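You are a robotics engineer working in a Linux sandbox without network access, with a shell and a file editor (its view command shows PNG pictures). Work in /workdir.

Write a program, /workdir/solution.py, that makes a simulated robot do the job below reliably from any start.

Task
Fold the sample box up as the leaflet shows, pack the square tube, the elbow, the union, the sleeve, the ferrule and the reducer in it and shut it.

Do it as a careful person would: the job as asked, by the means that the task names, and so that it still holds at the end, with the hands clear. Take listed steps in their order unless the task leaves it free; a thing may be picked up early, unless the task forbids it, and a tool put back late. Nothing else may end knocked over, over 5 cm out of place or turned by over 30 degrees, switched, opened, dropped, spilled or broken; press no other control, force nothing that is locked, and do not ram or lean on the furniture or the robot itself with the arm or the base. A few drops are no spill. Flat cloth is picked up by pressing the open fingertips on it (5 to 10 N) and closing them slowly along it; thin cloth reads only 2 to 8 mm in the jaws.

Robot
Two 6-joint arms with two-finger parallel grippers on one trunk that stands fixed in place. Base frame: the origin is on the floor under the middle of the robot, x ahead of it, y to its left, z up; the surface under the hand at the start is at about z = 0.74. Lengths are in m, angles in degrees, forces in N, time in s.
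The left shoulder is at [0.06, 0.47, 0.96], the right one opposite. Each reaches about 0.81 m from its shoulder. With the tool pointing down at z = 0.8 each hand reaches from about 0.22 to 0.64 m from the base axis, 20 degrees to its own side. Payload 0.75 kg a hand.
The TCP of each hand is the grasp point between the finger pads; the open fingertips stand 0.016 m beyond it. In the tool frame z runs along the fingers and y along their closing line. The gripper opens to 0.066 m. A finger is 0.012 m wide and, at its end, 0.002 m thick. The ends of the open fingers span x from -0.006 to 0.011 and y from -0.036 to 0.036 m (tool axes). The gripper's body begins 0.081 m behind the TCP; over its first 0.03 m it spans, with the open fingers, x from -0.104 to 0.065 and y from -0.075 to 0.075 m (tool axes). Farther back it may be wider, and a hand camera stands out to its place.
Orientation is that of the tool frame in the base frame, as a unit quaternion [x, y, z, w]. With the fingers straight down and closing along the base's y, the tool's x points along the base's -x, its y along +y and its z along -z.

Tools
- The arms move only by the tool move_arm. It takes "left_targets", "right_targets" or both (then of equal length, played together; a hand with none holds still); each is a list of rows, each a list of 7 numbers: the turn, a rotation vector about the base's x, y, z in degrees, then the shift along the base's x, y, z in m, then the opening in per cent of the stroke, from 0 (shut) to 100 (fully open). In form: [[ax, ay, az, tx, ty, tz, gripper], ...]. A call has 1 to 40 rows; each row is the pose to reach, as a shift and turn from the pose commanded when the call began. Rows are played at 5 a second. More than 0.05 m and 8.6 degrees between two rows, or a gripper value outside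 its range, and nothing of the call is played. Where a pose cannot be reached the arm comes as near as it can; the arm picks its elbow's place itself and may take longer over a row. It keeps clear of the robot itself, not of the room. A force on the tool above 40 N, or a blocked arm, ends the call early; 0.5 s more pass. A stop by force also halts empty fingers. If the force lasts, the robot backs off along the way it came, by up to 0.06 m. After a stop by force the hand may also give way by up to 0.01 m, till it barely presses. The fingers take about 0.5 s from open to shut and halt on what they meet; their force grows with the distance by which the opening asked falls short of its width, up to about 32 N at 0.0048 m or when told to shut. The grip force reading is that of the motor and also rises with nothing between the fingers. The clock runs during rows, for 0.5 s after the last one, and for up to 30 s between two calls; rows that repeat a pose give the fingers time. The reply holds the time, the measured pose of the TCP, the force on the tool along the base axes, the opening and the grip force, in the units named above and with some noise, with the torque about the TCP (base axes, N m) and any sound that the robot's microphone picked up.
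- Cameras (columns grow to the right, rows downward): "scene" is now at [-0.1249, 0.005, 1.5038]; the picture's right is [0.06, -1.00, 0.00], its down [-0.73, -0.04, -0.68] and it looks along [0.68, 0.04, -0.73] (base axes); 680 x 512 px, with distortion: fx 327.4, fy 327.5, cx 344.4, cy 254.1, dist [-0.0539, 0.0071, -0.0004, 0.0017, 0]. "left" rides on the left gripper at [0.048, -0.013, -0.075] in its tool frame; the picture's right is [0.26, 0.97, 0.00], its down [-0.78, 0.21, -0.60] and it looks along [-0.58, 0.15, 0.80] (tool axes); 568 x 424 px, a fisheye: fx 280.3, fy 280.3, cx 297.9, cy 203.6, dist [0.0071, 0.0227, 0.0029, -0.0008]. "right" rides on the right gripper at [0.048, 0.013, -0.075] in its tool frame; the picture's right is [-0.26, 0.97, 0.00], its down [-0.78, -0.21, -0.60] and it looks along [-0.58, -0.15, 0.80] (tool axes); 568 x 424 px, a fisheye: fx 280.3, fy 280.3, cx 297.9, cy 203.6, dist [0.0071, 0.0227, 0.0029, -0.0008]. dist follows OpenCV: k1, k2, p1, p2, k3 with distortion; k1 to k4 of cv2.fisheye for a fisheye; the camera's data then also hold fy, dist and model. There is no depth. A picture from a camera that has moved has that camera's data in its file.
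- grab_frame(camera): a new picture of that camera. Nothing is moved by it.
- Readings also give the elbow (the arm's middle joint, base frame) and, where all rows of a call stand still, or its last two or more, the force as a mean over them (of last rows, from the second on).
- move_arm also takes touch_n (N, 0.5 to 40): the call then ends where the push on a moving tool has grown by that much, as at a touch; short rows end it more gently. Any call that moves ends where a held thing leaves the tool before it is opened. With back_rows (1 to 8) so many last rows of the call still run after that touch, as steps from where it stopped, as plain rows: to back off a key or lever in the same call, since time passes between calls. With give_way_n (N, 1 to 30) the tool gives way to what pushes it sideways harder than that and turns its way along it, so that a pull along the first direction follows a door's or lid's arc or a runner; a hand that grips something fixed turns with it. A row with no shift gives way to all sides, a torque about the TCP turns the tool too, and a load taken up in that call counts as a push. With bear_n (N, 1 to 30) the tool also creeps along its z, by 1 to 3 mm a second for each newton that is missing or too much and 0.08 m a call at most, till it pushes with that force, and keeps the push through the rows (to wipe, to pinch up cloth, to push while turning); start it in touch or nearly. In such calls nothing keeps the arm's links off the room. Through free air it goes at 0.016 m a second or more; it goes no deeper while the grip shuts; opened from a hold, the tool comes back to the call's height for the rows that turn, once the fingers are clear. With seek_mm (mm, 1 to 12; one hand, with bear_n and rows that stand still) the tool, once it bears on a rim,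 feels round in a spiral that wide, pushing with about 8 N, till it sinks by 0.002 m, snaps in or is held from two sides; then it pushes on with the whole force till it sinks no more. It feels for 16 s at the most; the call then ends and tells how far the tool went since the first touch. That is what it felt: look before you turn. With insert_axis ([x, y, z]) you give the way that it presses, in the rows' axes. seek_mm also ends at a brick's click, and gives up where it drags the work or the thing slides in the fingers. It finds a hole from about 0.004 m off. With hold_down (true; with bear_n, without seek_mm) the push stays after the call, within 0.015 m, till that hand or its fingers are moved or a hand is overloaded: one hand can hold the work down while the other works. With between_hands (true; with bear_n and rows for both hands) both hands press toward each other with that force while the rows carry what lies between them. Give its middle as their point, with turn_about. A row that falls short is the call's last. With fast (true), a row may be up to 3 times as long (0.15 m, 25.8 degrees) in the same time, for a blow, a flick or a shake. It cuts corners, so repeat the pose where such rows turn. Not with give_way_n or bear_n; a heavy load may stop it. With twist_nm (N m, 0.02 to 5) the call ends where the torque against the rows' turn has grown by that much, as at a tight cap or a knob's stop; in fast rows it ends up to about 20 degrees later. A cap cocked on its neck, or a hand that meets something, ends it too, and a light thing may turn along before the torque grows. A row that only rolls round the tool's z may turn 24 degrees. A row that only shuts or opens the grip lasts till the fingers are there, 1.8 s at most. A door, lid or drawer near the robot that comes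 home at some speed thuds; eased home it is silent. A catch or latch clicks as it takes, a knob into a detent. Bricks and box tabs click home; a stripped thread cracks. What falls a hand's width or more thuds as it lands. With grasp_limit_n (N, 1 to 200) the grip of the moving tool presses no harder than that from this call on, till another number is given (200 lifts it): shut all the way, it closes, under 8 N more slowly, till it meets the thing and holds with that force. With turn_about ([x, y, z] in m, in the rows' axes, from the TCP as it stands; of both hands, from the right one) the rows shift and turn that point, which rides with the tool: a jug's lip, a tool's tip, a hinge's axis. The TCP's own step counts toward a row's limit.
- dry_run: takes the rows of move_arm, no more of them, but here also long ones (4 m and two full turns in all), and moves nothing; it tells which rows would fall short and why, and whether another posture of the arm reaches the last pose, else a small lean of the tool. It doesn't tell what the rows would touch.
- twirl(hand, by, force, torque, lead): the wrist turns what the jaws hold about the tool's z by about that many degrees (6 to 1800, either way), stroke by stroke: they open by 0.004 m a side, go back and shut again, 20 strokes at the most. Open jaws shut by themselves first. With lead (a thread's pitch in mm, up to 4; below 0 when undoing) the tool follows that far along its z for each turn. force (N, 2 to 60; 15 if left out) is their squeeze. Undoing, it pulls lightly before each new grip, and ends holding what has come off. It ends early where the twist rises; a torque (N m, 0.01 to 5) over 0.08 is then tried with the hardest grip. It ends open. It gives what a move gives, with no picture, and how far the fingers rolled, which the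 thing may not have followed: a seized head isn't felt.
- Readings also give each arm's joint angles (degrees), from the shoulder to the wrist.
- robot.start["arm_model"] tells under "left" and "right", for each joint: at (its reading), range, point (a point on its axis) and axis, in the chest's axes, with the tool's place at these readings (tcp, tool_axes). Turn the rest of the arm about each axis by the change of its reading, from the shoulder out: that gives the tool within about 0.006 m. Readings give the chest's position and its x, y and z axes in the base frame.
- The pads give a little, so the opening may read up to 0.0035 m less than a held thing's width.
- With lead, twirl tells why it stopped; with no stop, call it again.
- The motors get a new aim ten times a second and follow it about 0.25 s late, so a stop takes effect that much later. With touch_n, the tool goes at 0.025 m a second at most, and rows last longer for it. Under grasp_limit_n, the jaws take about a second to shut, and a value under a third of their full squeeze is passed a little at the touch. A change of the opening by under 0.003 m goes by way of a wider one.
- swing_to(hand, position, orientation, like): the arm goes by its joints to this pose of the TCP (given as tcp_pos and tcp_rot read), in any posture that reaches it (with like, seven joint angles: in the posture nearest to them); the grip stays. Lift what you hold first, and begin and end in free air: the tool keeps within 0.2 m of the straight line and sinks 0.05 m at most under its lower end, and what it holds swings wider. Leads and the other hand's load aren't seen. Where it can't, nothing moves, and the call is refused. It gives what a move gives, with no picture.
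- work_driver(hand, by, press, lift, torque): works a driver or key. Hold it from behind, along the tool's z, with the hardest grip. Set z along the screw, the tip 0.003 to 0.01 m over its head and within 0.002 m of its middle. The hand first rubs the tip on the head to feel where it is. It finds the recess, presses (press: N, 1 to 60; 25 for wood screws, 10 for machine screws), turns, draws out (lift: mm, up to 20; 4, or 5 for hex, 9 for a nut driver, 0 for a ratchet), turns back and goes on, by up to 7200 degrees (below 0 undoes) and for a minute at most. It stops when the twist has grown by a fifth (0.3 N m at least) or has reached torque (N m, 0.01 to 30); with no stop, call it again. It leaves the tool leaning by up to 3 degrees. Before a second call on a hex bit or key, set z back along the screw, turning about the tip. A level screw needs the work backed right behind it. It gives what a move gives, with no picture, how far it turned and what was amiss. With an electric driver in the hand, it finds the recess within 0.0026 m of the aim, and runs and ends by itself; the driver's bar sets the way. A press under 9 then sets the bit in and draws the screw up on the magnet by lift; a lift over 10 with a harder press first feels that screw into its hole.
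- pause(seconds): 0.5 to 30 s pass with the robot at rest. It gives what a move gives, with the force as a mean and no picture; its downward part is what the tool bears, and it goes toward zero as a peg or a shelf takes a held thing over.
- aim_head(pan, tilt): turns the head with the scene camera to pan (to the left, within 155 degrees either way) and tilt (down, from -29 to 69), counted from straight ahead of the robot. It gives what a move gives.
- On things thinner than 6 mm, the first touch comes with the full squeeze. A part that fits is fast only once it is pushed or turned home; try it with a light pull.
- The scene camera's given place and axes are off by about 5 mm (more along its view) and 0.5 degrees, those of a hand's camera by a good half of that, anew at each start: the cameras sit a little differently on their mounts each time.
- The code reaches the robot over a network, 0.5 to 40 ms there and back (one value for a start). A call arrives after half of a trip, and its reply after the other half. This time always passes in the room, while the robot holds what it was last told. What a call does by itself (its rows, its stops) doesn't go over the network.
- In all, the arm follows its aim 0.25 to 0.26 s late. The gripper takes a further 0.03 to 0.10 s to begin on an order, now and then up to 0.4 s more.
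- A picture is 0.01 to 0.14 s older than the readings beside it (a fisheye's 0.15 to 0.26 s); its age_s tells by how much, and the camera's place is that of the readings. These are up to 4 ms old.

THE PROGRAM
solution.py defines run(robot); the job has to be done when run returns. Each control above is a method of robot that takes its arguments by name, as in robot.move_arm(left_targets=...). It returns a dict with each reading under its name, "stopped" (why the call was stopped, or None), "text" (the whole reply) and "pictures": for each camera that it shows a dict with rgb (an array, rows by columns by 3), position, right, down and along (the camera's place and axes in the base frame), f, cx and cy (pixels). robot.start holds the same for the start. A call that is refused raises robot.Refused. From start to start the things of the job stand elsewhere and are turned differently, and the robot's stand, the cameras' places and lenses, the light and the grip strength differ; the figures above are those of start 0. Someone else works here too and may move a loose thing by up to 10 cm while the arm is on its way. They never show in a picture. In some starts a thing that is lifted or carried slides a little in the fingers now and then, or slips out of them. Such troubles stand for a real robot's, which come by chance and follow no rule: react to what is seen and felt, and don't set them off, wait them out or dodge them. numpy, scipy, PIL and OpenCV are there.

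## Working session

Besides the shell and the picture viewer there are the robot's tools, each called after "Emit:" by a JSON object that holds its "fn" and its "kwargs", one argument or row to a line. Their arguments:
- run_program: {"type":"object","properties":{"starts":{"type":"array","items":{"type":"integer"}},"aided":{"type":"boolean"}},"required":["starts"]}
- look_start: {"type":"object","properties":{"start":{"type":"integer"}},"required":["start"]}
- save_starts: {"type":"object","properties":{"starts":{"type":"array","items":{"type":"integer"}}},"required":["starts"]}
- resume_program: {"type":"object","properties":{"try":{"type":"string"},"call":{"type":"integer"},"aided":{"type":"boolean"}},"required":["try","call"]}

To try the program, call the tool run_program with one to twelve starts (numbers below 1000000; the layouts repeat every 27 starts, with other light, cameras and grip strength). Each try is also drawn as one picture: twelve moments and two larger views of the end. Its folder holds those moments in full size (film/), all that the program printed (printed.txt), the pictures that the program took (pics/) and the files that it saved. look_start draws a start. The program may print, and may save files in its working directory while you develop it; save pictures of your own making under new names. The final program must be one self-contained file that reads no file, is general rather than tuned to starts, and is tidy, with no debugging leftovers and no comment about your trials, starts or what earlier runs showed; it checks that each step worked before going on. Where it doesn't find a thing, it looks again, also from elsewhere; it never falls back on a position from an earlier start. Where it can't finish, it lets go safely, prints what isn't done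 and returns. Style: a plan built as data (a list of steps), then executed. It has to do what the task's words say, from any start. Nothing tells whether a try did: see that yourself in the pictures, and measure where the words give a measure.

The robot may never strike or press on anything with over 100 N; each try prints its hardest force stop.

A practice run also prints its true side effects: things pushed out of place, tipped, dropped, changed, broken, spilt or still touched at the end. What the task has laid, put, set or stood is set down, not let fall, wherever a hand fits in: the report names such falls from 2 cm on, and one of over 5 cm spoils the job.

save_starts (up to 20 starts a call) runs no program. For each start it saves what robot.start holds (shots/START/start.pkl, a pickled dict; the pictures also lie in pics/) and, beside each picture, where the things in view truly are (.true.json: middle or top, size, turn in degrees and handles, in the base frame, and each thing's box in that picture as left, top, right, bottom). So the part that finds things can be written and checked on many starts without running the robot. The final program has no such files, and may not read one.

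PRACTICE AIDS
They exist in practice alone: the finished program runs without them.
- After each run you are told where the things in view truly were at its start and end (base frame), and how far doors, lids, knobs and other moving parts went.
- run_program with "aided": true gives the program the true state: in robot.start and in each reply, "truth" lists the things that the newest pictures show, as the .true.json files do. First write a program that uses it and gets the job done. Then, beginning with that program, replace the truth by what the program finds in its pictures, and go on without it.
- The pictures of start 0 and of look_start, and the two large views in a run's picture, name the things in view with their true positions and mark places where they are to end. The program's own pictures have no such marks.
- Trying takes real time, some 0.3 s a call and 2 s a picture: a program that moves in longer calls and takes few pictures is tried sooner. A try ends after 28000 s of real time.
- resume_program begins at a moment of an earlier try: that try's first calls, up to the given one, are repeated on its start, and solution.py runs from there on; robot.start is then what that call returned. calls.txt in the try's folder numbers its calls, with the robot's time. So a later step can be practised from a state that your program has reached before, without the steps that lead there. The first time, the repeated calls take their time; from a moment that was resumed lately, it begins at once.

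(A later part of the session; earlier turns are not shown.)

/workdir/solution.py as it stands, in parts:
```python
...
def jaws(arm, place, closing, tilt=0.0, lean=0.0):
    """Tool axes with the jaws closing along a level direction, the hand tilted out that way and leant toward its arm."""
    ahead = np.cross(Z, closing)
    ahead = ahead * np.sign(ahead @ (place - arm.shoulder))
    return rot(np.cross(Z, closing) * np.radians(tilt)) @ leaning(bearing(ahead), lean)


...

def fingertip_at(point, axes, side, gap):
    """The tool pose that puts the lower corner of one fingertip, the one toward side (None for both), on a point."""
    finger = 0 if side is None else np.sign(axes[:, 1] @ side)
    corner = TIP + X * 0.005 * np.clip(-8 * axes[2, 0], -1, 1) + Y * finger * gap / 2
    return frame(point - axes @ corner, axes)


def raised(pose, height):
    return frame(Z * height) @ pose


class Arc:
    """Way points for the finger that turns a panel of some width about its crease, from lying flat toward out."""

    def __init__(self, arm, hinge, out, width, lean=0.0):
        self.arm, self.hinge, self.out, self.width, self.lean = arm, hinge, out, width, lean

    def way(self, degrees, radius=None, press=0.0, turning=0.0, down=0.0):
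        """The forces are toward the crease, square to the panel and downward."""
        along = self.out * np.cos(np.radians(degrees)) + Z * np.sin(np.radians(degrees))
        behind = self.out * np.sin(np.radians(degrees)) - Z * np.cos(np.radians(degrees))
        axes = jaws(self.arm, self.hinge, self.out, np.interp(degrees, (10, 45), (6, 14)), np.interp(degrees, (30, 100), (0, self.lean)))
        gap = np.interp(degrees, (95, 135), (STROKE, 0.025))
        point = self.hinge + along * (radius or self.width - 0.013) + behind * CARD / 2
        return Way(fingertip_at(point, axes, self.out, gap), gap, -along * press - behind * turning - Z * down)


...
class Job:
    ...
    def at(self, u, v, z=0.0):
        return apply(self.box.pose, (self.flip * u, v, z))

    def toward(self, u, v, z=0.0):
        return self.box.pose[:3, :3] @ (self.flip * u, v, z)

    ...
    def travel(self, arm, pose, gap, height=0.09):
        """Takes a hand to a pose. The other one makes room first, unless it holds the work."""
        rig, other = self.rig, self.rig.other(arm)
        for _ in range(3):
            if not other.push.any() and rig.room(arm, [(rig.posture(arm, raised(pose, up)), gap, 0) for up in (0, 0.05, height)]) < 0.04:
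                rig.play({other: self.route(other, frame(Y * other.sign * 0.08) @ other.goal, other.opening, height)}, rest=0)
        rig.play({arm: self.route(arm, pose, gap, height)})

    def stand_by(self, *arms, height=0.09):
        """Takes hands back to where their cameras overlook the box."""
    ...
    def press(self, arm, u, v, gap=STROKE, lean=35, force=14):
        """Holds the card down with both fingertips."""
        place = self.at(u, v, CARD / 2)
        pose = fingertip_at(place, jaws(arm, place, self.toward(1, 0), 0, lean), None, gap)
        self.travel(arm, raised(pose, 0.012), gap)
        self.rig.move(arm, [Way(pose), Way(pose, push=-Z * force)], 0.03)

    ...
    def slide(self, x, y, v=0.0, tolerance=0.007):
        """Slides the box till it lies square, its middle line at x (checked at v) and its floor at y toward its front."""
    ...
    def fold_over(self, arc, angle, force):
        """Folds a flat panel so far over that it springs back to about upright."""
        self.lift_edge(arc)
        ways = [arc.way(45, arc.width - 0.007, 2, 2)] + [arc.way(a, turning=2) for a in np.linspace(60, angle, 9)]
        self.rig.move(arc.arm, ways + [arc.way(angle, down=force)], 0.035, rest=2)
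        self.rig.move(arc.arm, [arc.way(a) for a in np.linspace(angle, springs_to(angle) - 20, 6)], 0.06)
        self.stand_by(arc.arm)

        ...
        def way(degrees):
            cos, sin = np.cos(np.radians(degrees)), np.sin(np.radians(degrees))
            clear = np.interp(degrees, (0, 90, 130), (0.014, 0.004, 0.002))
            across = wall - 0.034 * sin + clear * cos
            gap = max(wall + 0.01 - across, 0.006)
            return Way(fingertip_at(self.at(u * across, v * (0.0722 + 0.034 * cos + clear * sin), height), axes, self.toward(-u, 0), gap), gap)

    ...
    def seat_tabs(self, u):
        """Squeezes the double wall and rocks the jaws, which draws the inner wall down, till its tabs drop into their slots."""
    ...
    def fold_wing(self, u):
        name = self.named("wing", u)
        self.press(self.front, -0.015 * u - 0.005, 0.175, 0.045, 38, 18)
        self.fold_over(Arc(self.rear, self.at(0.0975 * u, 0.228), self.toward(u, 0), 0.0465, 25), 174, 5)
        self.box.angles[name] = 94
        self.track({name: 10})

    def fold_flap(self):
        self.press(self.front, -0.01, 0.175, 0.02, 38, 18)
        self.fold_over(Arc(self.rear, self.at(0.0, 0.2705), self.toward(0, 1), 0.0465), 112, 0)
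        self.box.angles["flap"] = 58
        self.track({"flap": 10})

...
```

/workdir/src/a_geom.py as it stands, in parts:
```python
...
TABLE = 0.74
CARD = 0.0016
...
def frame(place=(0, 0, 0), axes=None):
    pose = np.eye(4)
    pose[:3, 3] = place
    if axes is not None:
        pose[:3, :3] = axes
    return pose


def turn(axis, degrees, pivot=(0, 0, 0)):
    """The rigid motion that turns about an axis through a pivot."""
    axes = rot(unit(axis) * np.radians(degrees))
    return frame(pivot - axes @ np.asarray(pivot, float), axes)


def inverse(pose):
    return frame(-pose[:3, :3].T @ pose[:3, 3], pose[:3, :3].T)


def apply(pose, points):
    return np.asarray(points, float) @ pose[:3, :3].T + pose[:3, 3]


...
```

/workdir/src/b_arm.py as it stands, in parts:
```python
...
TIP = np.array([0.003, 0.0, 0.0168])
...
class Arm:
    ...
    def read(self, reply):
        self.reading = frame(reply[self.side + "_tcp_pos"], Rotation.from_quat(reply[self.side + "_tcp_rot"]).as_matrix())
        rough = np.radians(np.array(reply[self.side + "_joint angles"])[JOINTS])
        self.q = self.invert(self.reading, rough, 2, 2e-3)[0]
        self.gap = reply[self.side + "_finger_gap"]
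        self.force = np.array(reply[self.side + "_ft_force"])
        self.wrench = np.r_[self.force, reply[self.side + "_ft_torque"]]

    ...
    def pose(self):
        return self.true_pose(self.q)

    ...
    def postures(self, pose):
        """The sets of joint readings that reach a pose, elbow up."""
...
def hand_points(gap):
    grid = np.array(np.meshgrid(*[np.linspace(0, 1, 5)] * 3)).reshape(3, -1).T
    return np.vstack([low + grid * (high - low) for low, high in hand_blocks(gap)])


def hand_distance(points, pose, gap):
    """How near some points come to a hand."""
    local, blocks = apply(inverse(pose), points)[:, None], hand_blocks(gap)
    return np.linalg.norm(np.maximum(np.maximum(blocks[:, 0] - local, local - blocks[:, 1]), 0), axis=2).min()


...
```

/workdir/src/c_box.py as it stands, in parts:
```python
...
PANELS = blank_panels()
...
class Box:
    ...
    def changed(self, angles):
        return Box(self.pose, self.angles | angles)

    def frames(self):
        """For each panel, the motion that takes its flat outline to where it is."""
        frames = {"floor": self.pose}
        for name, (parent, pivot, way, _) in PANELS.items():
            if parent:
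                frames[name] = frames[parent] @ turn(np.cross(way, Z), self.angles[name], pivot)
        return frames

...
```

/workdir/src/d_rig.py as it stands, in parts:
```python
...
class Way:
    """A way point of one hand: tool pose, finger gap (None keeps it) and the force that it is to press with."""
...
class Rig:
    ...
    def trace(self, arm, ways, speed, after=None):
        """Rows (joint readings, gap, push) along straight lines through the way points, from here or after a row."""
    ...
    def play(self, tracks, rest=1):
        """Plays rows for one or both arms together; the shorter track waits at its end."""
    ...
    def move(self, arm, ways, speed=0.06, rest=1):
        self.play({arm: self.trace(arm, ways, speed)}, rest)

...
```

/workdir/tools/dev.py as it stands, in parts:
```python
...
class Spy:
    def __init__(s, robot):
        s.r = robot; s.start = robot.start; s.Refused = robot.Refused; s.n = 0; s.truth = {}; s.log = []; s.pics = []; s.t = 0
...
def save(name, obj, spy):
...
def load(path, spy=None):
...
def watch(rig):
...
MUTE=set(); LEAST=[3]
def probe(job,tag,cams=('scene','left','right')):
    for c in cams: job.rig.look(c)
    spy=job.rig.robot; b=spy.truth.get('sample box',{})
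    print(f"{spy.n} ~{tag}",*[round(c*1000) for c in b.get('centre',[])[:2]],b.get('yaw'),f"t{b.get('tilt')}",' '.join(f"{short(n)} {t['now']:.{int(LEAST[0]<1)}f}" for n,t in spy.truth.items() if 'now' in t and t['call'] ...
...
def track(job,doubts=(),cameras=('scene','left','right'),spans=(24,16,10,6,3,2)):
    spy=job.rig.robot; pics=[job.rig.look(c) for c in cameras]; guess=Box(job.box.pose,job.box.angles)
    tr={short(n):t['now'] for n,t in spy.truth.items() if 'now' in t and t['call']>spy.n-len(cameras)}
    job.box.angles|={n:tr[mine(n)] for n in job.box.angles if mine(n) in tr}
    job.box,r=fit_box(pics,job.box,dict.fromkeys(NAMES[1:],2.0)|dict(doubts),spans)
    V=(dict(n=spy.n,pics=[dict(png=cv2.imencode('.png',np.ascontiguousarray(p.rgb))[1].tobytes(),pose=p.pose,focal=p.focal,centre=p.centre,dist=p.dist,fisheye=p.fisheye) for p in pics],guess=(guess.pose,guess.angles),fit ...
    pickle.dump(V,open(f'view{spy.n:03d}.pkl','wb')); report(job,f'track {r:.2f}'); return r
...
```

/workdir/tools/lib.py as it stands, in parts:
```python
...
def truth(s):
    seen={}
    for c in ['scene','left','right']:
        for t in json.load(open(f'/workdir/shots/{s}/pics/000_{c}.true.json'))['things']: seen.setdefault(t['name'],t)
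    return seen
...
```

```bash
cd /workdir && cat tools/dev.py tools/lib.py tools/mont.py tools/build.py; cat exp/e6.py exp/e8.py; cat /tmp/p6.py; ls exp runs | head -120
```

```text
# ---- development helpers
import pickle, os, sys, time
from PIL import Image, ImageDraw
np.set_printoptions(precision=1, suppress=True, linewidth=200)
class Spy:
    def __init__(s, robot):
        s.r = robot; s.start = robot.start; s.Refused = robot.Refused; s.n = 0; s.truth = {}; s.log = []; s.pics = []; s.t = 0
    def __getattr__(s, name):
        if name.startswith('__'): raise AttributeError(name)
        def call(**k):
            s.n += 1
            r = getattr(s.r, name)(**k)
            s.t = r.get('time', s.t)
            for t in r.get('truth', []) or []: s.truth[t['name'].replace('sample box ', '')] = dict(t, call=s.n)
            known = ('stops so far','time','left_','right_','chest','head pan','left joints allow','right joints allow')
            extra = [l for l in r['text'].splitlines() if not l.startswith(known)] if name != 'grab_frame' else []
            new={k:v for k,v in r.items() if k not in s.start and 'joints allow' not in k and 'stop' not in k and k not in ('truth','left_mean force','right_mean force','pictures','heard','taken')}
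            if new: print('   new',s.n,str(new)[:200])
            if extra or r['stopped']: print(f'  [{s.n} {name}]', ' '.join(extra).replace('; the commanded pose is now the measured one','').replace('(the readings are from after the stop)','')[:200])
            s.log.append((s.n, name, k, {a: b for a, b in r.items() if a not in ('pictures', 'text')}))
            return r
        return call
    def tr(s):
        b = s.truth.get('sample box', {})
        return f"box {b.get('centre')} {b.get('yaw')} t{b.get('tilt')} " + ' '.join(f"{n}={t['now']:.0f}" for n, t in sorted(s.truth.items()) if 'now' in t and t['call'] >= s.n - 3 and abs(t['now']) > .5)
def save(name, obj, spy):
    rig = obj if isinstance(obj, Rig) else obj.rig
    r = rig.robot; rig.robot = None
    def plain(o, top=False):
        if isinstance(o, np.ndarray): return o
        if isinstance(o, Arm) and not top: return ('__arm__', o.side)
        if isinstance(o, Rig): return ('__obj__', 'Rig', {k: {s: plain(a, True) for s, a in v.items()} if k == 'arms' else plain(v) for k, v in o.__dict__.items()})
        if type(o).__module__ == Rig.__module__ and not callable(o): return ('__obj__', type(o).__name__, {k: plain(v) for k, v in o.__dict__.items()})
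        if isinstance(o, dict): return {k: plain(v) for k, v in o.items()}
        if isinstance(o, list): return [plain(v) for v in o]
        return o
    pickle.dump((plain(obj), spy.n), open(f'{name}.pkl', 'wb')); rig.robot = r
    print(f'== saved {name} after call {spy.n} t={spy.t}')
def load(path, spy=None):
    def back(o):
        if isinstance(o, tuple) and len(o) == 3 and isinstance(o[0], str) and o[0] == '__obj__':
            x = object.__new__(globals()[o[1]]); x.__dict__.update({k: back(v) for k, v in o[2].items()}); return x
        if isinstance(o, dict): return {k: back(v) for k, v in o.items()}
        if isinstance(o, list): return [back(v) for v in o]
        return o
    o, n = pickle.load(open(path, 'rb')); o = back(o)
    (o if isinstance(o, Rig) else o.rig).robot = spy
    for k, v in o.__dict__.items():
        if isinstance(v, tuple) and len(v) == 2 and isinstance(v[0], str) and v[0] == '__arm__': o.__dict__[k] = o.rig.arms[v[1]]
    if spy: spy.n = n
    (o if isinstance(o, Rig) else o.rig).__dict__.setdefault('clicks',0)
    for a in (o if isinstance(o, Rig) else o.rig).arms.values(): a.__dict__.setdefault('lost',False); a.__dict__.setdefault('aim',a.q)
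    if spy and os.path.basename(os.getcwd())!='workdir':
        rig=o if isinstance(o, Rig) else o.rig
        for a in rig.arms.values(): rig.command(a,a.order,a.q)
    return o
def overlay(pic, box, name, crop=None, scale=2):
    im = Image.fromarray(pic.rgb).resize((pic.rgb.shape[1] * scale, pic.rgb.shape[0] * scale), Image.BICUBIC); d = ImageDraw.Draw(im)
    if box is not None:
        m = match_edges(pic, box, 2); fr = np.array(list(box.frames().values()))[m[0]]
        for u, v in (pic.project(np.einsum('nij,nj->ni', fr[:, :3, :3], m[1]) + fr[:, :3, 3]) + .5) * scale - .5: d.ellipse([u - .7, v - .7, u + .7, v + .7], fill=(0, 255, 255))
    if pic.fisheye: im = im.rotate(180)
    elif box is not None:
        u, v = pic.project(apply(box.pose, [0, .04, .03])) * scale; im = im.crop((u - 150 * scale, v - 112 * scale, u + 150 * scale, v + 112 * scale))
    im.save(name)
def watch(rig):
    from scipy.spatial import cKDTree
    play=Rig.play
    def checked(self,tracks,rest=1,**k):
        for a,rows in tracks.items():
            o=[b for b in self.arms.values() if b is not a][0]; w=[]
            q=np.degrees([r[0]+a.offsets for r in rows])
            P=[apply(a.true_pose(r[0]),hand_points(r[1])) for r in rows]
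            if np.abs(q[:,4]).min()<10 or q[:,4].min()<0: w.append(f'q5 {q[:,4].min():.0f}..{q[:,4].max():.0f} q4 {q[:,3].min():.0f}..{q[:,3].max():.0f}')
            if o not in tracks:
                d=self.room(a,rows)
                if d<.012: w.append(f'hands {d:.3f}')
            P=np.vstack(P); d=np.hypot(np.maximum(P[:,0]-.17,0),np.maximum(P[:,2]-.83,0)).min()
            if d<.017: w.append(f'plate {d:.3f}')
            if w: print('   !',self.robot.n+1,a.side,w,[f.name for f in __import__('traceback').extract_stack()[-4:-1]])
        return play(self,tracks,rest,**k)
    Rig.play=checked
def short(n): return n.replace('right ','R').replace('left ','L').replace(' wall','').replace('wall ','').replace('lid ','').replace('front ear','fe').replace('back ear','be')
def mine(n): return short({'+':'right ','-':'left '}.get(n[-1],'')+n.rstrip('+-'))
def report(job,tag):
    spy=job.rig.robot; b=spy.truth.get('sample box',{}); T=job.box.pose
    tr={short(n):t['now'] for n,t in spy.truth.items() if 'now' in t and t['call']>=spy.n-2}
    s=' '.join(f"{mine(n)} {a:.0f}/{tr[mine(n)]:.0f}" if mine(n) in tr else f"{mine(n)} {a:.0f}" for n,a in job.box.angles.items() if abs(a)>3 or abs(tr.get(mine(n),0))>3)
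    print(f"{spy.n} {tag}: box {T[0,3]*1000:.0f} {T[1,3]*1000:.0f} {bearing(T[:3,0]):.1f}"+(f" / {b['centre'][0]*1000:.0f} {b['centre'][1]*1000:.0f} {b['yaw']:.0f} t{b['tilt']}" if b else '')+' | '+s)
MUTE=set(); LEAST=[3]
def probe(job,tag,cams=('scene','left','right')):
    for c in cams: job.rig.look(c)
    spy=job.rig.robot; b=spy.truth.get('sample box',{})
    print(f"{spy.n} ~{tag}",*[round(c*1000) for c in b.get('centre',[])[:2]],b.get('yaw'),f"t{b.get('tilt')}",' '.join(f"{short(n)} {t['now']:.{int(LEAST[0]<1)}f}" for n,t in spy.truth.items() if 'now' in t and t['call']>spy.n-len(cams) and abs(t["now"])>LEAST[0] and short(n) not in MUTE),*[f"{a.side[0]} d{((a.pose-a.goal)[:3,3]*1000).round().astype(int).tolist()} F{a.force.round().astype(int).tolist()} g{a.gap*1000:.0f}" for a in job.rig.arms.values() if a.side[0] not in MUTE])
Job.probe=probe
_track=Job.track
def track(job,doubts=(),cameras=('scene','left','right'),spans=(24,16,10,6,3,2)):
    spy=job.rig.robot; pics=[job.rig.look(c) for c in cameras]; guess=Box(job.box.pose,job.box.angles)
    tr={short(n):t['now'] for n,t in spy.truth.items() if 'now' in t and t['call']>spy.n-len(cameras)}
    job.box.angles|={n:tr[mine(n)] for n in job.box.angles if mine(n) in tr}
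    job.box,r=fit_box(pics,job.box,dict.fromkeys(NAMES[1:],2.0)|dict(doubts),spans)
    V=(dict(n=spy.n,pics=[dict(png=cv2.imencode('.png',np.ascontiguousarray(p.rgb))[1].tobytes(),pose=p.pose,focal=p.focal,centre=p.centre,dist=p.dist,fisheye=p.fisheye) for p in pics],guess=(guess.pose,guess.angles),fit=(job.box.pose,dict(job.box.angles)),truth={n:tr[mine(n)] for n in job.box.angles if mine(n) in tr},doubts=dict(doubts),hands=[(a.pose,a.gap) for a in job.rig.arms.values()]))
    pickle.dump(V,open(f'view{spy.n:03d}.pkl','wb')); report(job,f'track {r:.2f}'); return r
Job.track=track

def joints(job,a):
    g=a.solve(a.goal,a.q)[0]; c=a.invert(a.order,a.q)[0]
    print('     q',np.degrees(a.q).round().astype(int).tolist(),'q-goal',np.degrees(a.q-g).round(1).tolist(),'q-cmd',np.degrees(a.q-c).round(1).tolist(),'way',a.way.astype(int).tolist())

def pack_pic(p): return dict(png=cv2.imencode('.png',np.ascontiguousarray(p.rgb))[1].tobytes(),pose=p.pose,focal=p.focal,centre=p.centre,dist=p.dist,fisheye=p.fisheye)
import glob,pickle,json,os,sys
from PIL import Image,ImageDraw
for f in sorted(glob.glob('/workdir/src/[a-y]_*.py')): exec(compile(open(f).read(),f,'exec'))
np.set_printoptions(precision=4,suppress=True,linewidth=200)
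def loadpic(png):
    d=json.load(open(png[:-4]+'.json')); d['rgb']=np.array(Image.open(png).convert('RGB')); return Picture(d)
def truth(s):
    seen={}
    for c in ['scene','left','right']:
        for t in json.load(open(f'/workdir/shots/{s}/pics/000_{c}.true.json'))['things']: seen.setdefault(t['name'],t)
    return seen
def unpack_pic(d):
    rgb=cv2.imdecode(np.frombuffer(d['png'],np.uint8),1); P=d['pose']
    p=Picture(dict(rgb=rgb,right=P[:3,0],down=P[:3,1],along=P[:3,2],position=P[:3,3],f=d['focal'][0],fy=d['focal'][1],cx=d['centre'][0],cy=d['centre'][1],dist=d['dist'],model='fisheye' if d['fisheye'] else None))
    dark = p.light < np.percentile(p.light, 90) - 0.95
    dark &= p.warmth < np.median(p.warmth[dark]) + 0.3
    p.hidden = cv2.dilate(cv2.morphologyEx(dark.astype(np.float32), cv2.MORPH_OPEN, np.ones((4, 4))), np.ones((5, 5)))
    return p
def true_pose(n,t):
    c=np.array(t['centre']); P=frame((c[0],c[1],TABLE))@turn(Z,t['yaw'])
    if n=='elbow': P=P@turn(Z,45)@frame((0,-.0105,0))
    return P
import sys,glob,os
from PIL import Image,ImageDraw
def mont(files,out,cols=3,w=568,rot=True):
    ims=[]
    for f in files:
        im=Image.open(f).convert('RGB')
        if rot and ('left' in os.path.basename(f) or 'right' in os.path.basename(f)): im=im.rotate(180)
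        im=im.resize((w,int(w*im.height/im.width)),Image.LANCZOS)
        ImageDraw.Draw(im).text((4,4),os.path.basename(f),fill=(255,255,0))
        ims.append(im)
    h=max(i.height for i in ims)
    W=Image.new('RGB',(w*cols,h*((len(ims)+cols-1)//cols)))
    for i,im in enumerate(ims): W.paste(im,((i%cols)*w,(i//cols)*h))
    W.save(out)
if __name__=='__main__':
    mont(sys.argv[4:],sys.argv[1],int(sys.argv[2]),int(sys.argv[3]))
import glob,sys
s=''.join(open(f).read() for f in sorted(glob.glob('/workdir/src/[a-y]_*.py')))
if len(sys.argv)>1:
    s+=open('/workdir/tools/dev.py').read()+open(sys.argv[1]).read()
else: s+=open('/workdir/src/z_run.py').read()
open('/workdir/solution.py','w').write(s); compile(s,'solution.py','exec')
def run(robot):
    spy=Spy(robot); job=load('/workdir/runs/041_start12/s.pkl',spy); watch(job.rig); MUTE.update({'Rbe','Lbe','r','Rside','Lside','Rfe','Lfe','l'})
    arm=job.front; place=job.at(.03,-.0724,.014)
    job.travel(arm,fingertip_at(place,jaws(arm,place,job.toward(0,-1),3),None,0),.045); job.rig.clicks=0
    job.seat_tabs(.03); job.stand_by(arm); job.track()
    job.fold_wing(1); job.stand_by(job.front); job.track(); save('w1',job,spy)
    job.slide(.458,.11,.228)
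    job.fold_wing(-1); job.stand_by(job.front); job.track(); save('w2',job,spy)
    job.slide(.41,.1,.228)
    job.fold_flap(); job.stand_by(job.front); job.track(); save('w3',job,spy)
def run(robot):
    spy=Spy(robot); job=Job(spy); rig=job.rig; watch(rig); rng=np.random.default_rng(int(robot.start['left_tcp_pos'][0]*1e4))
    job.calibrate(); report(job,'cal'); print({s:np.degrees(a.offsets).round(1).tolist() for s,a in rig.arms.items()})
    save('cal',job,spy)
    D=dict(scene=pack_pic(rig.look('scene')),box=job.box.pose,close=[],truth=dict(spy.truth))
    for names in (('square tube','sleeve'),('elbow','ferrule'),('union','reducer')):
        for k,h in enumerate((.075,.05)):
            for n in names:
                if n not in spy.truth: print('unseen',n); continue
                c=np.array(spy.truth[n]['centre']); arm=rig.arms['left' if c[1]>0 else 'right']
                p=np.r_[c[:2]+rng.normal(0,.006,2),TABLE+h]
                pose=fingertip_at(p,leaning(bearing(p-arm.shoulder),least_lean(arm,p),rng.uniform(-60,60)),None,0)
                try: rig.play({arm:job.route(arm,pose,STROKE,.05 if k else .09)},rest=2)
                except Trouble as e: print(n,e); continue
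                pic=rig.look(arm.side); D['close'].append(dict(name=n,pic=pack_pic(pic),hand=arm.pose,truth=dict(spy.truth)))
        job.park()
    pickle.dump(D,open('parts.pkl','wb'))
exec(open('/workdir/tools/lib.py').read())
import time
np.set_printoptions(precision=1)
rng=np.random.default_rng(0); R={}
def err(n,P,T):
    d=(inverse(T)@P); per=KINDS[n].period
    return np.r_[d[:2,3]*1000,((bearing(d[:3,0])+per/2)%per-per/2) if per else 0]
t0=time.time()
for s in (5,10,19,21):
    D=pickle.load(open(f'/workdir/runs/049_start{s}/parts.pkl','rb')); off=(D['box'][:3,3]-D['truth']['sample box']['centre'])*[1,1,0]
    for c in [dict(pic=D['scene'],name=n,truth=D['truth']) for n in KINDS]+D['close']:
        p=unpack_pic(c['pic']); n=c['name']; T=frame(off)@true_pose(n,c['truth'][n])
        G=frame(T[:3,3]+np.r_[rng.normal(0,.012,2),0])
        sc,P=refine_part(p,KINDS[n],G,.05)
        other=max(refine_part(p,KINDS[m],T,.012)[0] for m in KINDS if m!=n)
        R.setdefault((p.fisheye,n),[]).append((sc,other,*err(n,P,T)))
for k,v in sorted(R.items()):
    v=np.array(v); print(k,'score',v[:,0].round(2).tolist(),'other',v[:,1].max().round(2),'err',np.abs(v[:,2:]).max(0),v[:,2:].mean(0))
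print(time.time()-t0)
exp:
e1.py
e2.py
e3.py
e4.py
e5.py
e6.py
e7.py
e8.py
trial.py

runs:
003_start7
004_start7
005_start24
005_start7
006_start7
007_start0
008_start12
009_start12
010_start12
011_start12
012_start12
013_start12
014_start12
015_start12
016_start12
017_start12
018_start12
018_start33
018_start68
019_start12
020_start12
021_start12
022_start12
023_start12
024_start12
025_start12
026_start12
027_start12
028_start12
029_start12
030_start12
031_start12
032_start12
033_start12
034_start12
035_start12
036_start12
037_start12
038_start12
039_start12
040_start12
041_start12
042_start12
043_start12
044_start12
045_start12
046_start12
047_start12
048_start12
049_start10
049_start19
049_start21
049_start5
```

View /workdir/start0/pics/000_scene.png

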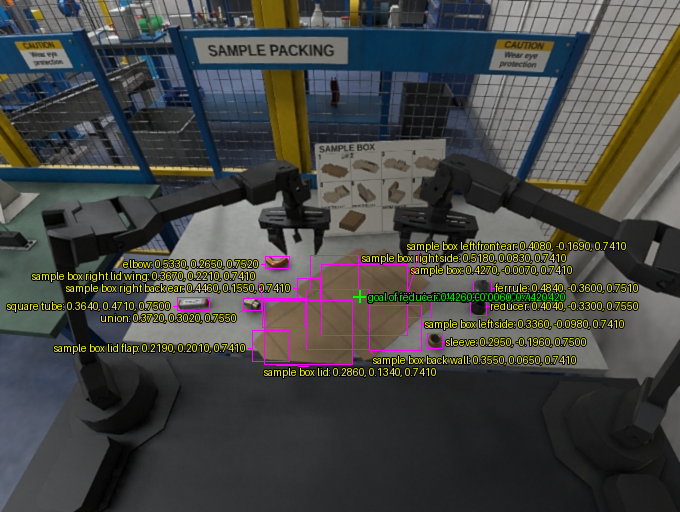

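```bash
cd /workdir && ls runs/048_start12 runs/048_start12/film | head -60; tail -40 runs/048_start12/printed.txt | cut -c1-220; python3 -c "
exec(open('tools/lib.py').read())
for n,t in truth(12).items(): print(n,{k:v for k,v in t.items() if k not in ('name','box')})
" | cut -c1-330
```

```text
runs/048_start12:
calls.txt
film
film.png
pics
printed.txt
solution.py
view240.pkl
view263.pkl
view267.pkl
view273.pkl
view297.pkl
view301.pkl
view307.pkl
w1.pkl
w2.pkl

runs/048_start12/film:
00_324s.png
01_339s.png
02_347s.png
03_365s.png
04_386s.png
05_395s.png
06_404s.png
07_450s.png
08_450s.png
09_456s.png
10_490s.png
11_493s.png
233 ~rocked 396 74 180.0 t2 top 84 front 90 inner 96
  [234 move_arm] heard: click, click
235 ~let 396 74 180.0 t0 top 90 front 90 inner 90
240 track 0.89: box 394 76 -179.9 / 396 74 180 t0 | front 91/90 top 88/90 inner 89/90 Rside 90 Rfe 87/90 Rbe 91/91 Lside 90 Lfe 88 Lbe 89
lift 4.5 40.2 False
lift 4.5 42.2 True
263 track 0.89: box 395 78 177.9 / 396 76 177 t0 | front 92 top 89 inner 91 Rside 90/89 Rfe 88 Rbe 91/91 Lside 91/89 Lfe 88 Lbe 90/91 Lwing 93/91
267 track 0.90: box 393 86 177.6 / 395 85 177 t0 | front 91/90 top 93/90 inner 93/89 Rside 90/89 Rfe 87/90 Rbe 91 Lside 91 Lfe 87 Lbe 90 Lwing 91/91
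== saved w1 after call 267 t=394.6
273 track 0.90: box 465 110 178.1 / 467 107 178 t0 | front 90/90 top 89/90 inner 89/89 Rside 89 Rfe 91/90 Rbe 91 Lside 90/89 Lfe 87 Lbe 90 Lwing 91/91
lift 4.5 46.3 False
lift 4.5 47.7 True
297 track 0.87: box 460 119 -179.6 / 462 117 180 t0 | front 91 top 90 inner 91 Rside 90 Rfe 91 Rbe 91/91 Rwing 92/92 Lside 89/89 Lfe 87 Lbe 90/90 Lwing 92/91
301 track 0.88: box 455 126 179.9 / 457 124 179 t0 | front 91/90 top 93/90 inner 93/89 Rside 90/89 Rfe 87/90 Rbe 91 Rwing 93/92 Lside 90/89 Lfe 87 Lbe 90 Lwing 91
== saved w2 after call 301 t=456.1
307 track 0.88: box 414 101 179.7 / 416 99 179 t0 | front 90/90 top 89/90 inner 89/89 Rside 89/89 Rfe 91/90 Rbe 90 Rwing 92/92 Lside 91 Lfe 85 Lbe 90 Lwing 92/91
lift 4.5 41.1 True
   ! 320 right ['hands 0.000'] ['fold_flap', 'fold_over', 'move']
Traceback (most recent call last):
  File "solution.py", line 1181, in run
    job.fold_flap(); job.stand_by(job.front); job.track(); save('w3',job,spy)
    ~~~~~~~~~~~~~^^
  File "solution.py", line 1059, in fold_flap
    self.fold_over(Arc(self.rear, self.at(0.0, 0.2705), self.toward(0, 1), 0.0465), 112, 0)
    ~~~~~~~~~~~~~~^^^^^^^^^^^^^^^^^^^^^^^^^^^^^^^^^^^^^^^^^^^^^^^^^^^^^^^^^^^^^^^^^^^^^^^^^
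  File "solution.py", line 951, in fold_over
    self.rig.move(arc.arm, ways + [arc.way(angle, down=force)], 0.035, rest=2)
    ~~~~~~~~~~~~~^^^^^^^^^^^^^^^^^^^^^^^^^^^^^^^^^^^^^^^^^^^^^^^^^^^^^^^^^^^^^
  File "solution.py", line 656, in move
    self.play({arm: self.trace(arm, ways, speed)}, rest)
    ~~~~~~~~~^^^^^^^^^^^^^^^^^^^^^^^^^^^^^^^^^^^^^^^^^^^
  File "solution.py", line 1143, in checked
    return play(self,tracks,rest,**k)
  File "solution.py", line 616, in play
    raise Trouble("the hands would meet")
<run_path>.Trouble: the hands would meet
sample box {'centre': [0.409, 0.037, 0.741], 'size': [0.202, 0.149, 0.002], 'yaw': -180.0, 'tilt': 0, 'foot_top_z': [0.74, 0.742]}
square tube {'centre': [0.642, 0.426, 0.75], 'size': [0.08, 0.02, 0.02], 'yaw': 44.0, 'tilt': 0, 'foot_top_z': [0.74, 0.76]}
sample box inside {'top': [0.409, 0.036, 0.742], 'size': [0.176, 0.116], 'yaw': -180.0}
elbow {'centre': [0.422, 0.386, 0.752], 'size': [0.059, 0.059, 0.031], 'yaw': -74.0, 'tilt': 7, 'foot_top_z': [0.731, 0.773]}
union {'centre': [0.674, 0.343, 0.755], 'size': [0.044, 0.035, 0.03], 'yaw': -92.0, 'tilt': 0, 'foot_top_z': [0.74, 0.77]}
sleeve {'centre': [0.631, -0.371, 0.75], 'size': [0.033, 0.033, 0.02], 'yaw': 3.0, 'tilt': 0, 'foot_top_z': [0.74, 0.76]}
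ferrule {'centre': [0.408, -0.326, 0.751], 'size': [0.05, 0.05, 0.022], 'yaw': -142.0, 'tilt': 0, 'foot_top_z': [0.74, 0.762]}
reducer {'centre': [0.309, -0.344, 0.755], 'size': [0.042, 0.042, 0.03], 'yaw': -159.0, 'tilt': 0, 'foot_top_z': [0.74, 0.77]}
sample box inner wall {'centre': [0.408, 0.198, 0.741], 'handles': [[0.408, 0.216, 0.741]], 'moves': 'turns', 'axis': [1.0, 0.01, 0.0], 'pivot': [0.408, 0.171, 0.741], 'now': -0.0, 'shut_open': [90.0, 0.0]}
sample box wall top {'centre': [0.408, 0.169, 0.741], 'moves': 'turns', 'axis': [1.0, 0.01, 0.0], 'pivot': [0.408, 0.166, 0.741], 'now': -0.0, 'shut_open': [90.0, 0.0]}
sample box front wall {'centre': [0.408, 0.139, 0.741], 'moves': 'turns', 'axis': [1.0, 0.01, 0.0], 'pivot': [0.409, 0.112, 0.741], 'now': -0.0, 'shut_open': [90.0, 0.0]}
sample box right lid wing {'centre': [0.292, -0.167, 0.741], 'handles': [[0.274, -0.18, 0.741]], 'moves': 'turns', 'axis': [-0.01, 1.0, 0.0], 'pivot': [0.313, -0.163, 0.741], 'now': 0.0, 'shut_open': [90.0, 0.0]}
sample box right front ear {'centre': [0.281, 0.138, 0.741], 'handles': [[0.285, 0.161, 0.741]], 'moves': 'turns', 'axis': [1.0, 0.01, 0.0], 'pivot': [0.28, 0.109, 0.741], 'now': -0.0, 'shut_open': [90.0, 0.0]}
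sample box right back ear {'centre': [0.282, -0.064, 0.741], 'handles': [[0.286, -0.086, 0.741]], 'moves': 'turns', 'axis': [-1.0, -0.01, 0.0], 'pivot': [0.281, -0.035, 0.741], 'now': 0.0, 'shut_open': [90.0, 0.0]}
sample box lid {'centre': [0.41, -0.162, 0.741], 'moves': 'turns', 'axis': [-1.0, -0.01, 0.0], 'pivot': [0.41, -0.091, 0.741], 'now': 0.0, 'shut_open': [90.0, 0.0]}
sample box back wall {'centre': [0.41, -0.064, 0.741], 'moves': 'turns', 'axis': [-1.0, -0.01, 0.0], 'pivot': [0.409, -0.037, 0.741], 'now': -0.0, 'shut_open': [90.0, 0.0]}
```

```bash
cd /workdir && cat > /tmp/f1.py <<'EOF'
exec(open('/workdir/tools/lib.py').read())
exec(open('/workdir/tools/dev.py').read())
job=load('/workdir/runs/048_start12/w2.pkl'); rig=job.rig
job.box.pose=frame((.41,.10,job.box.pose[2,3]))@turn(Z,180)
for v in (.175,.165,.155):
  for lean in (38,45):
    arm=job.front; place=job.at(-.01,v,CARD/2); arm.goal=fingertip_at(place,jaws(arm,place,job.toward(1,0),0,lean),None,.02); arm.opening=.02
    # clearance of pin hand to the box
    pts=apply(inverse(job.box.pose),apply(arm.goal,hand_points(.02)))
    low=pts[(pts[:,1]<.075)][:,2].min()
    arc=Arc(job.rear,job.at(0,.2705),job.toward(0,1),.0465)
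    out=[]
    for a in (60,80,95,105,112,125,140):
        w=arc.way(a); out.append(hand_distance(apply(w.pose,hand_points(w.gap)),arm.goal,.02)*1000)
    print(v,lean,'low over tray',round(low,3),np.round(out))
EOF
python3 /tmp/f1.py
```

```text
0.175 38 low over tray 0.04 [6. 0. 0. 0. 0. 0. 0.]
0.175 45 low over tray 0.022 [25. 14.  6.  4.  4.  6.  7.]
0.165 38 low over tray 0.034 [16.  7.  0.  0.  0.  0.  0.]
0.165 45 low over tray 0.022 [35. 24. 15. 14. 14. 15. 15.]
0.155 38 low over tray 0.034 [26. 16.  8.  6.  5.  7.  7.]
0.155 45 low over tray 0.022 [45. 34. 25. 24. 24. 24. 25.]
```

```bash
cd /workdir && python3 - <<'EOF'
import re
s=open('src/g_job.py').read()
s=s.replace('''    def __init__(self, arm, hinge, out, width, lean=0.0):
        self.arm, self.hinge, self.out, self.width, self.lean = arm, hinge, out, width, lean
''','''    def __init__(self, arm, hinge, out, width, lean=0.0, tilt=14.0):
        self.arm, self.hinge, self.out, self.width, self.lean, self.tilt = arm, hinge, out, width, lean, tilt
''')
s=s.replace('''np.interp(degrees, (10, 45), (6, 14))''','''np.interp(degrees, (10, 45, 80), (6, 14, self.tilt))''')
s=s.replace('''def fingertip_at(point, axes, side, gap):
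    """The tool pose that puts the lower corner of one fingertip, the one toward side (None for both), on a point."""
    finger = 0 if side is None else np.sign(axes[:, 1] @ side)
    corner = TIP + X * 0.005 * np.clip(-8 * axes[2, 0], -1, 1) + Y * finger * gap / 2''','''def fingertip_at(point, axes, side, gap, facing=Z):
    """The tool pose that puts one fingertip, the one toward side (None for both), on a point of a surface."""
    finger = 0 if side is None else np.sign(axes[:, 1] @ side)
    corner = TIP + X * 0.005 * np.clip(-8 * axes[:, 0] @ facing, -1, 1) + Y * finger * gap / 2''')
s=s.replace('''        self.press(self.front, -0.01, 0.175, 0.02, 38, 18)
        self.fold_over(Arc(self.rear, self.at(0.0, 0.2705), self.toward(0, 1), 0.0465), 112, 0)''','''        self.press(self.front, 0, 0.175, 0.02, 38, 18)
        self.fold_over(Arc(self.rear, self.at(0.0, 0.2705), self.toward(0, 1), 0.0465, 0, 32), 112, 0)''')
s+='''
    def on_lid(self, arm, angles, panel, distance, sink=0.0, gap=0.04, force=0.0):
        """The way point with the fingertips on the outside of the lid or its flap, at these angles of back wall, lid and flap."""
        pose = self.box.changed(dict(zip(("back", "lid", "flap"), angles))).frames()[panel]
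        facing = -pose[:3, 2]
        point = apply(pose, PANELS[panel][1] + Y * distance) + facing * (CARD / 2 - sink)
        return Way(fingertip_at(point, jaws(arm, point, self.toward(1, 0), 0, 45), None, gap, facing), gap, -facing * force)

    def under_lid(self, degrees):
        """The way point from which the rear hand holds the lid's end up at this angle, on the back of its fingers."""
        way = self.on_lid(self.rear, (min(degrees, 90), max(degrees - 90, 0), 0), "lid", 0.142)
        slope = np.radians(max(degrees, 64))
        return Way(frame(-0.022 * self.toward(0, np.cos(slope), np.sin(slope))) @ way.pose, way.gap)

    def swing_lid(self, last):
        """Gets the rear hand under the lid's end and pushes it up to an angle."""
        first = max(self.box.angles["back"] + self.box.angles["lid"] - 10, 9)
        start = self.under_lid(first)
        self.travel(self.rear, frame(self.toward(0, 0.05)) @ start.pose, start.gap, 0.02)
        self.rig.move(self.rear, [self.under_lid(a) for a in np.linspace(first, last, 14)], 0.09)
        return first

    def raise_back(self):
        """Stands the back wall up. Its crease is new, so the flat lid is first carried off the table by its flap."""
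        flap = self.box.angles["flap"]
        self.press(self.front, 0, -0.01, 0.03, 25, 10)
        if self.box.angles["back"] < 12:
            start = self.on_lid(self.rear, (0, 0, flap), "flap", 0.022, -0.02)
            self.travel(self.rear, raised(start.pose, 0.015), start.gap)
            self.rig.move(self.rear, [self.on_lid(self.rear, (a, 0, flap), "flap", 0.022, 0.007) for a in np.linspace(0, 65, 10)], 0.05)
            self.probe("flap up")
            self.rig.move(self.rear, [self.on_lid(self.rear, (a, 0, flap), "flap", 0.022, sink) for a, sink in ((45, 0.004), (25, 0), (15, -0.03))], 0.08)
            self.probe("let")
            self.box.angles["back"] = 20
        first = self.swing_lid(115)
        self.probe("up")
        self.rig.move(self.rear, [self.under_lid(a) for a in np.linspace(115, 25, 8)] + [Way(frame(self.toward(0, 0.05)) @ self.under_lid(25).pose)], 0.12)
        self.box.angles["back"] = 38
        self.stand_by(self.front)
        self.track({"back": 10, "lid": 5, "flap": 5})

    def shut_lid(self):
        """The rear hand brings the lid down while the front one first steadies the tray and then bends the flap in."""
        rig, front, rear, flap = self.rig, self.front, self.rear, self.box.angles["flap"]
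        rim = self.at(0, -0.0725, 0.056)
        steady = fingertip_at(rim, jaws(front, rim, self.toward(1, 0), 0, 45), None, 0.04)
        self.travel(front, raised(steady, 0.012), 0.04)
        rig.move(front, [Way(steady), Way(steady, push=-Z * 5)], 0.03)
        self.swing_lid(100)
        self.probe("100")
        rig.move(rear, [self.on_lid(rear, (90, a, 0), "lid", s) for a, s in zip(np.linspace(20, 52, 5), np.linspace(0.11, 0.065, 5))], 0.06)
        self.probe("52")
        rig.move(front, [Way(steady), Way(frame(self.toward(0, -0.045, 0.01)) @ steady), self.on_lid(front, (90, 58, flap), "flap", 0.035, -0.03)], 0.1)
        rig.move(rear, [self.on_lid(rear, (90, 58, 0), "lid", 0.065)])
        self.probe("58")
        rig.move(front, [self.on_lid(front, (90, 58, a), "flap", 0.03) for a in np.linspace(flap, 115, 6)], 0.05)
        self.probe("flap")
        rig.play({rear: rig.trace(rear, [self.on_lid(rear, (90, a, 0), "lid", 0.065) for a in np.linspace(60, 78, 7)], 0.06),
                  front: rig.trace(front, [self.on_lid(front, (90, a, 115), "flap", r) for a, r in zip(np.linspace(60, 78, 7), np.linspace(0.03, 0.014, 7))], 0.06)})
        self.probe("in")
        rig.move(front, [Way(frame(self.toward(0, -0.03, 0.01)) @ front.goal), Way(frame(self.toward(0, -0.03, 0.05)) @ front.goal)], 0.06)
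        self.probe("out")
        rig.move(rear, [self.on_lid(rear, (90, a, 0), "lid", 0.065, force=f) for a, f in ((84, 1), (90, 3), (90, 6))], 0.03)
        self.probe("home")
        rig.move(rear, [Way(rear.goal), Way(raised(rear.goal, 0.04))], 0.03)
        self.box.angles |= {"back": 90, "lid": 90, "flap": 90}
        self.stand_by(front, rear, height=0.12)
        self.track({"back": 5, "lid": 10})
'''
open('src/g_job.py','w').write(s)
EOF
cat > /tmp/f1.py <<'EOF'
exec(open('/workdir/tools/lib.py').read())
exec(open('/workdir/tools/dev.py').read())
job=load('/workdir/runs/048_start12/w2.pkl'); rig=job.rig
job.box.pose=frame((.41,.10,job.box.pose[2,3]))@turn(Z,180)
for v in (.175,.165):
  for tilt in (25,32):
    arm=job.front; place=job.at(0,v,CARD/2); arm.goal=fingertip_at(place,jaws(arm,place,job.toward(1,0),0,38),None,.02); arm.opening=.02
    arc=Arc(job.rear,job.at(0,.2705),job.toward(0,1),.0465,0,tilt)
    out=[]
    for a in (0,30,45,60,80,95,105,112,125,140):
        w=arc.way(a); out.append(hand_distance(apply(w.pose,hand_points(w.gap)),arm.goal,.02)*1000)
    print(v,tilt,np.round(out))
job.box.pose=frame((.37,0,job.box.pose[2,3]))@turn(Z,180)
def show(arm,w):
    q=arm.postures(w.pose); 
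    print(arm.side,(apply(inverse(job.box.pose),apply(w.pose,TIP))*1000).round(), 'low',round(apply(w.pose,hand_points(w.gap))[:,2].min()-TABLE,3), np.degrees(q[0]+arm.offsets).round() if q else None)
for a in (0,30,65): show(job.rear,job.on_lid(job.rear,(a,0,58),'flap',.022,.007))
for a in (9,30,64,90,115): show(job.rear,job.under_lid(a))
for a in (52,90): show(job.rear,job.on_lid(job.rear,(90,a,58),'lid',.065))
for a,f,r in ((58,58,.03),(58,115,.03),(78,115,.014)):
    w=job.on_lid(job.front,(90,a,f),'flap',r); show(job.front,w); o=job.on_lid(job.rear,(90,a,f),'lid',.065); print('  room',hand_distance(apply(w.pose,hand_points(w.gap)),o.pose,o.gap))
EOF
python3 /tmp/f1.py
```

```text
0.175 25 [13. 14. 14. 17. 26. 18. 17. 15. 10.  7.]
0.175 32 [13. 14. 14. 25. 34. 27. 32. 31. 27. 22.]
0.165 25 [21. 24. 24. 27. 35. 27. 25. 23. 20. 17.]
0.165 32 [21. 24. 24. 35. 43. 35. 41. 40. 36. 32.]
right [ -0. 280.  18.] low 0.011 [   7.   29.  128.   75.   46. -149.]
right [  0. 242. 117.] low 0.109 [  14.   13.  127.   64.   50. -124.]
right [  0. 144. 189.] low 0.182 [ 30.   9. 114.  57.  47. -97.]
right [ -0. 262.   7.] low -0.001 [  10.   32.  127.   79.   45. -151.]
right [  0. 239.  74.] low 0.067 [  15.   20.  127.   71.   46. -134.]
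right [  0. 155. 152.] low 0.145 [  28.   12.  118.   62.   45. -107.]
right [  0.  79. 170.] low 0.163 [ 38.  16. 107.  58.  41. -92.]
right [  0.  28. 159.] low 0.152 [ 43.  23.  99.  56.  38. -87.]
right [ 0. 20. 98.] low 0.091 [ 44.  30. 100.  67.  34. -99.]
right [ 0.  6. 58.] low 0.051 [  45.   37.   98.   73.   31. -106.]
left [  0. -70. 120.] low 0.113 [  39.   23.  108.   66.   37. -102.]
  room 0.07277454608861307
left [  0. -54.  96.] low 0.089 [  41.   27.  106.   70.   35. -106.]
  room 0.05161661936145319
left [ -0. -65.  66.] low 0.059 [  39.   30.  108.   77.   34. -115.]
  room 0.0547402328199828
```

```bash
cd /workdir && python3 - <<'EOF'
s=open('src/g_job.py').read()
s=s.replace('''        return Way(fingertip_at(point, jaws(arm, point, self.toward(1, 0), 0, 45), None, gap, facing), gap, -facing * force)
''','''        axes = jaws(arm, point, self.toward(1, 0), 0, np.interp(angles[0] + angles[1], (30, 75), (33, 45)))
        return Way(fingertip_at(point, axes, None, gap, facing), gap, -facing * force)
''')
s=s.replace('''        slope = np.radians(max(degrees, 64))
''','''        slope = np.radians(max(degrees, np.interp(degrees, (30, 75), (76, 64))))
''')
s=s.replace('''self.box.angles["lid"] - 10, 9)''','''self.box.angles["lid"] - 10, 11)''')
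s=s.replace('''frame(self.toward(0, 0.05)) @ start.pose''','''frame(self.toward(0, 0.035)) @ start.pose''')
open('src/g_job.py','w').write(s)
EOF
cat > exp/e9.py <<'EOF'
def run(robot):
    spy=Spy(robot); job=load('/workdir/runs/041_start12/s.pkl',spy); watch(job.rig); MUTE.update({'Rbe','Lbe','r','Rside','Lside','Rfe','Lfe','l','front','top','inner'})
    arm=job.front; place=job.at(.03,-.0724,.014)
    job.travel(arm,fingertip_at(place,jaws(arm,place,job.toward(0,-1),3),None,0),.045); job.rig.clicks=0
    job.seat_tabs(.03); job.stand_by(arm); job.track()
    job.fold_wing(1); job.stand_by(job.front)
    job.track(); job.slide(.458,.11,.228)
    job.fold_wing(-1); job.stand_by(job.front)
    job.track(); job.slide(.41,.1,.228)
    job.fold_flap(); job.stand_by(job.front); job.track(); job.slide(.38,.06); save('w3',job,spy)
    job.raise_back(); save('w4',job,spy)
    job.shut_lid()
EOF
python3 tools/build.py exp/e9.py
```

```text
(no output)
```

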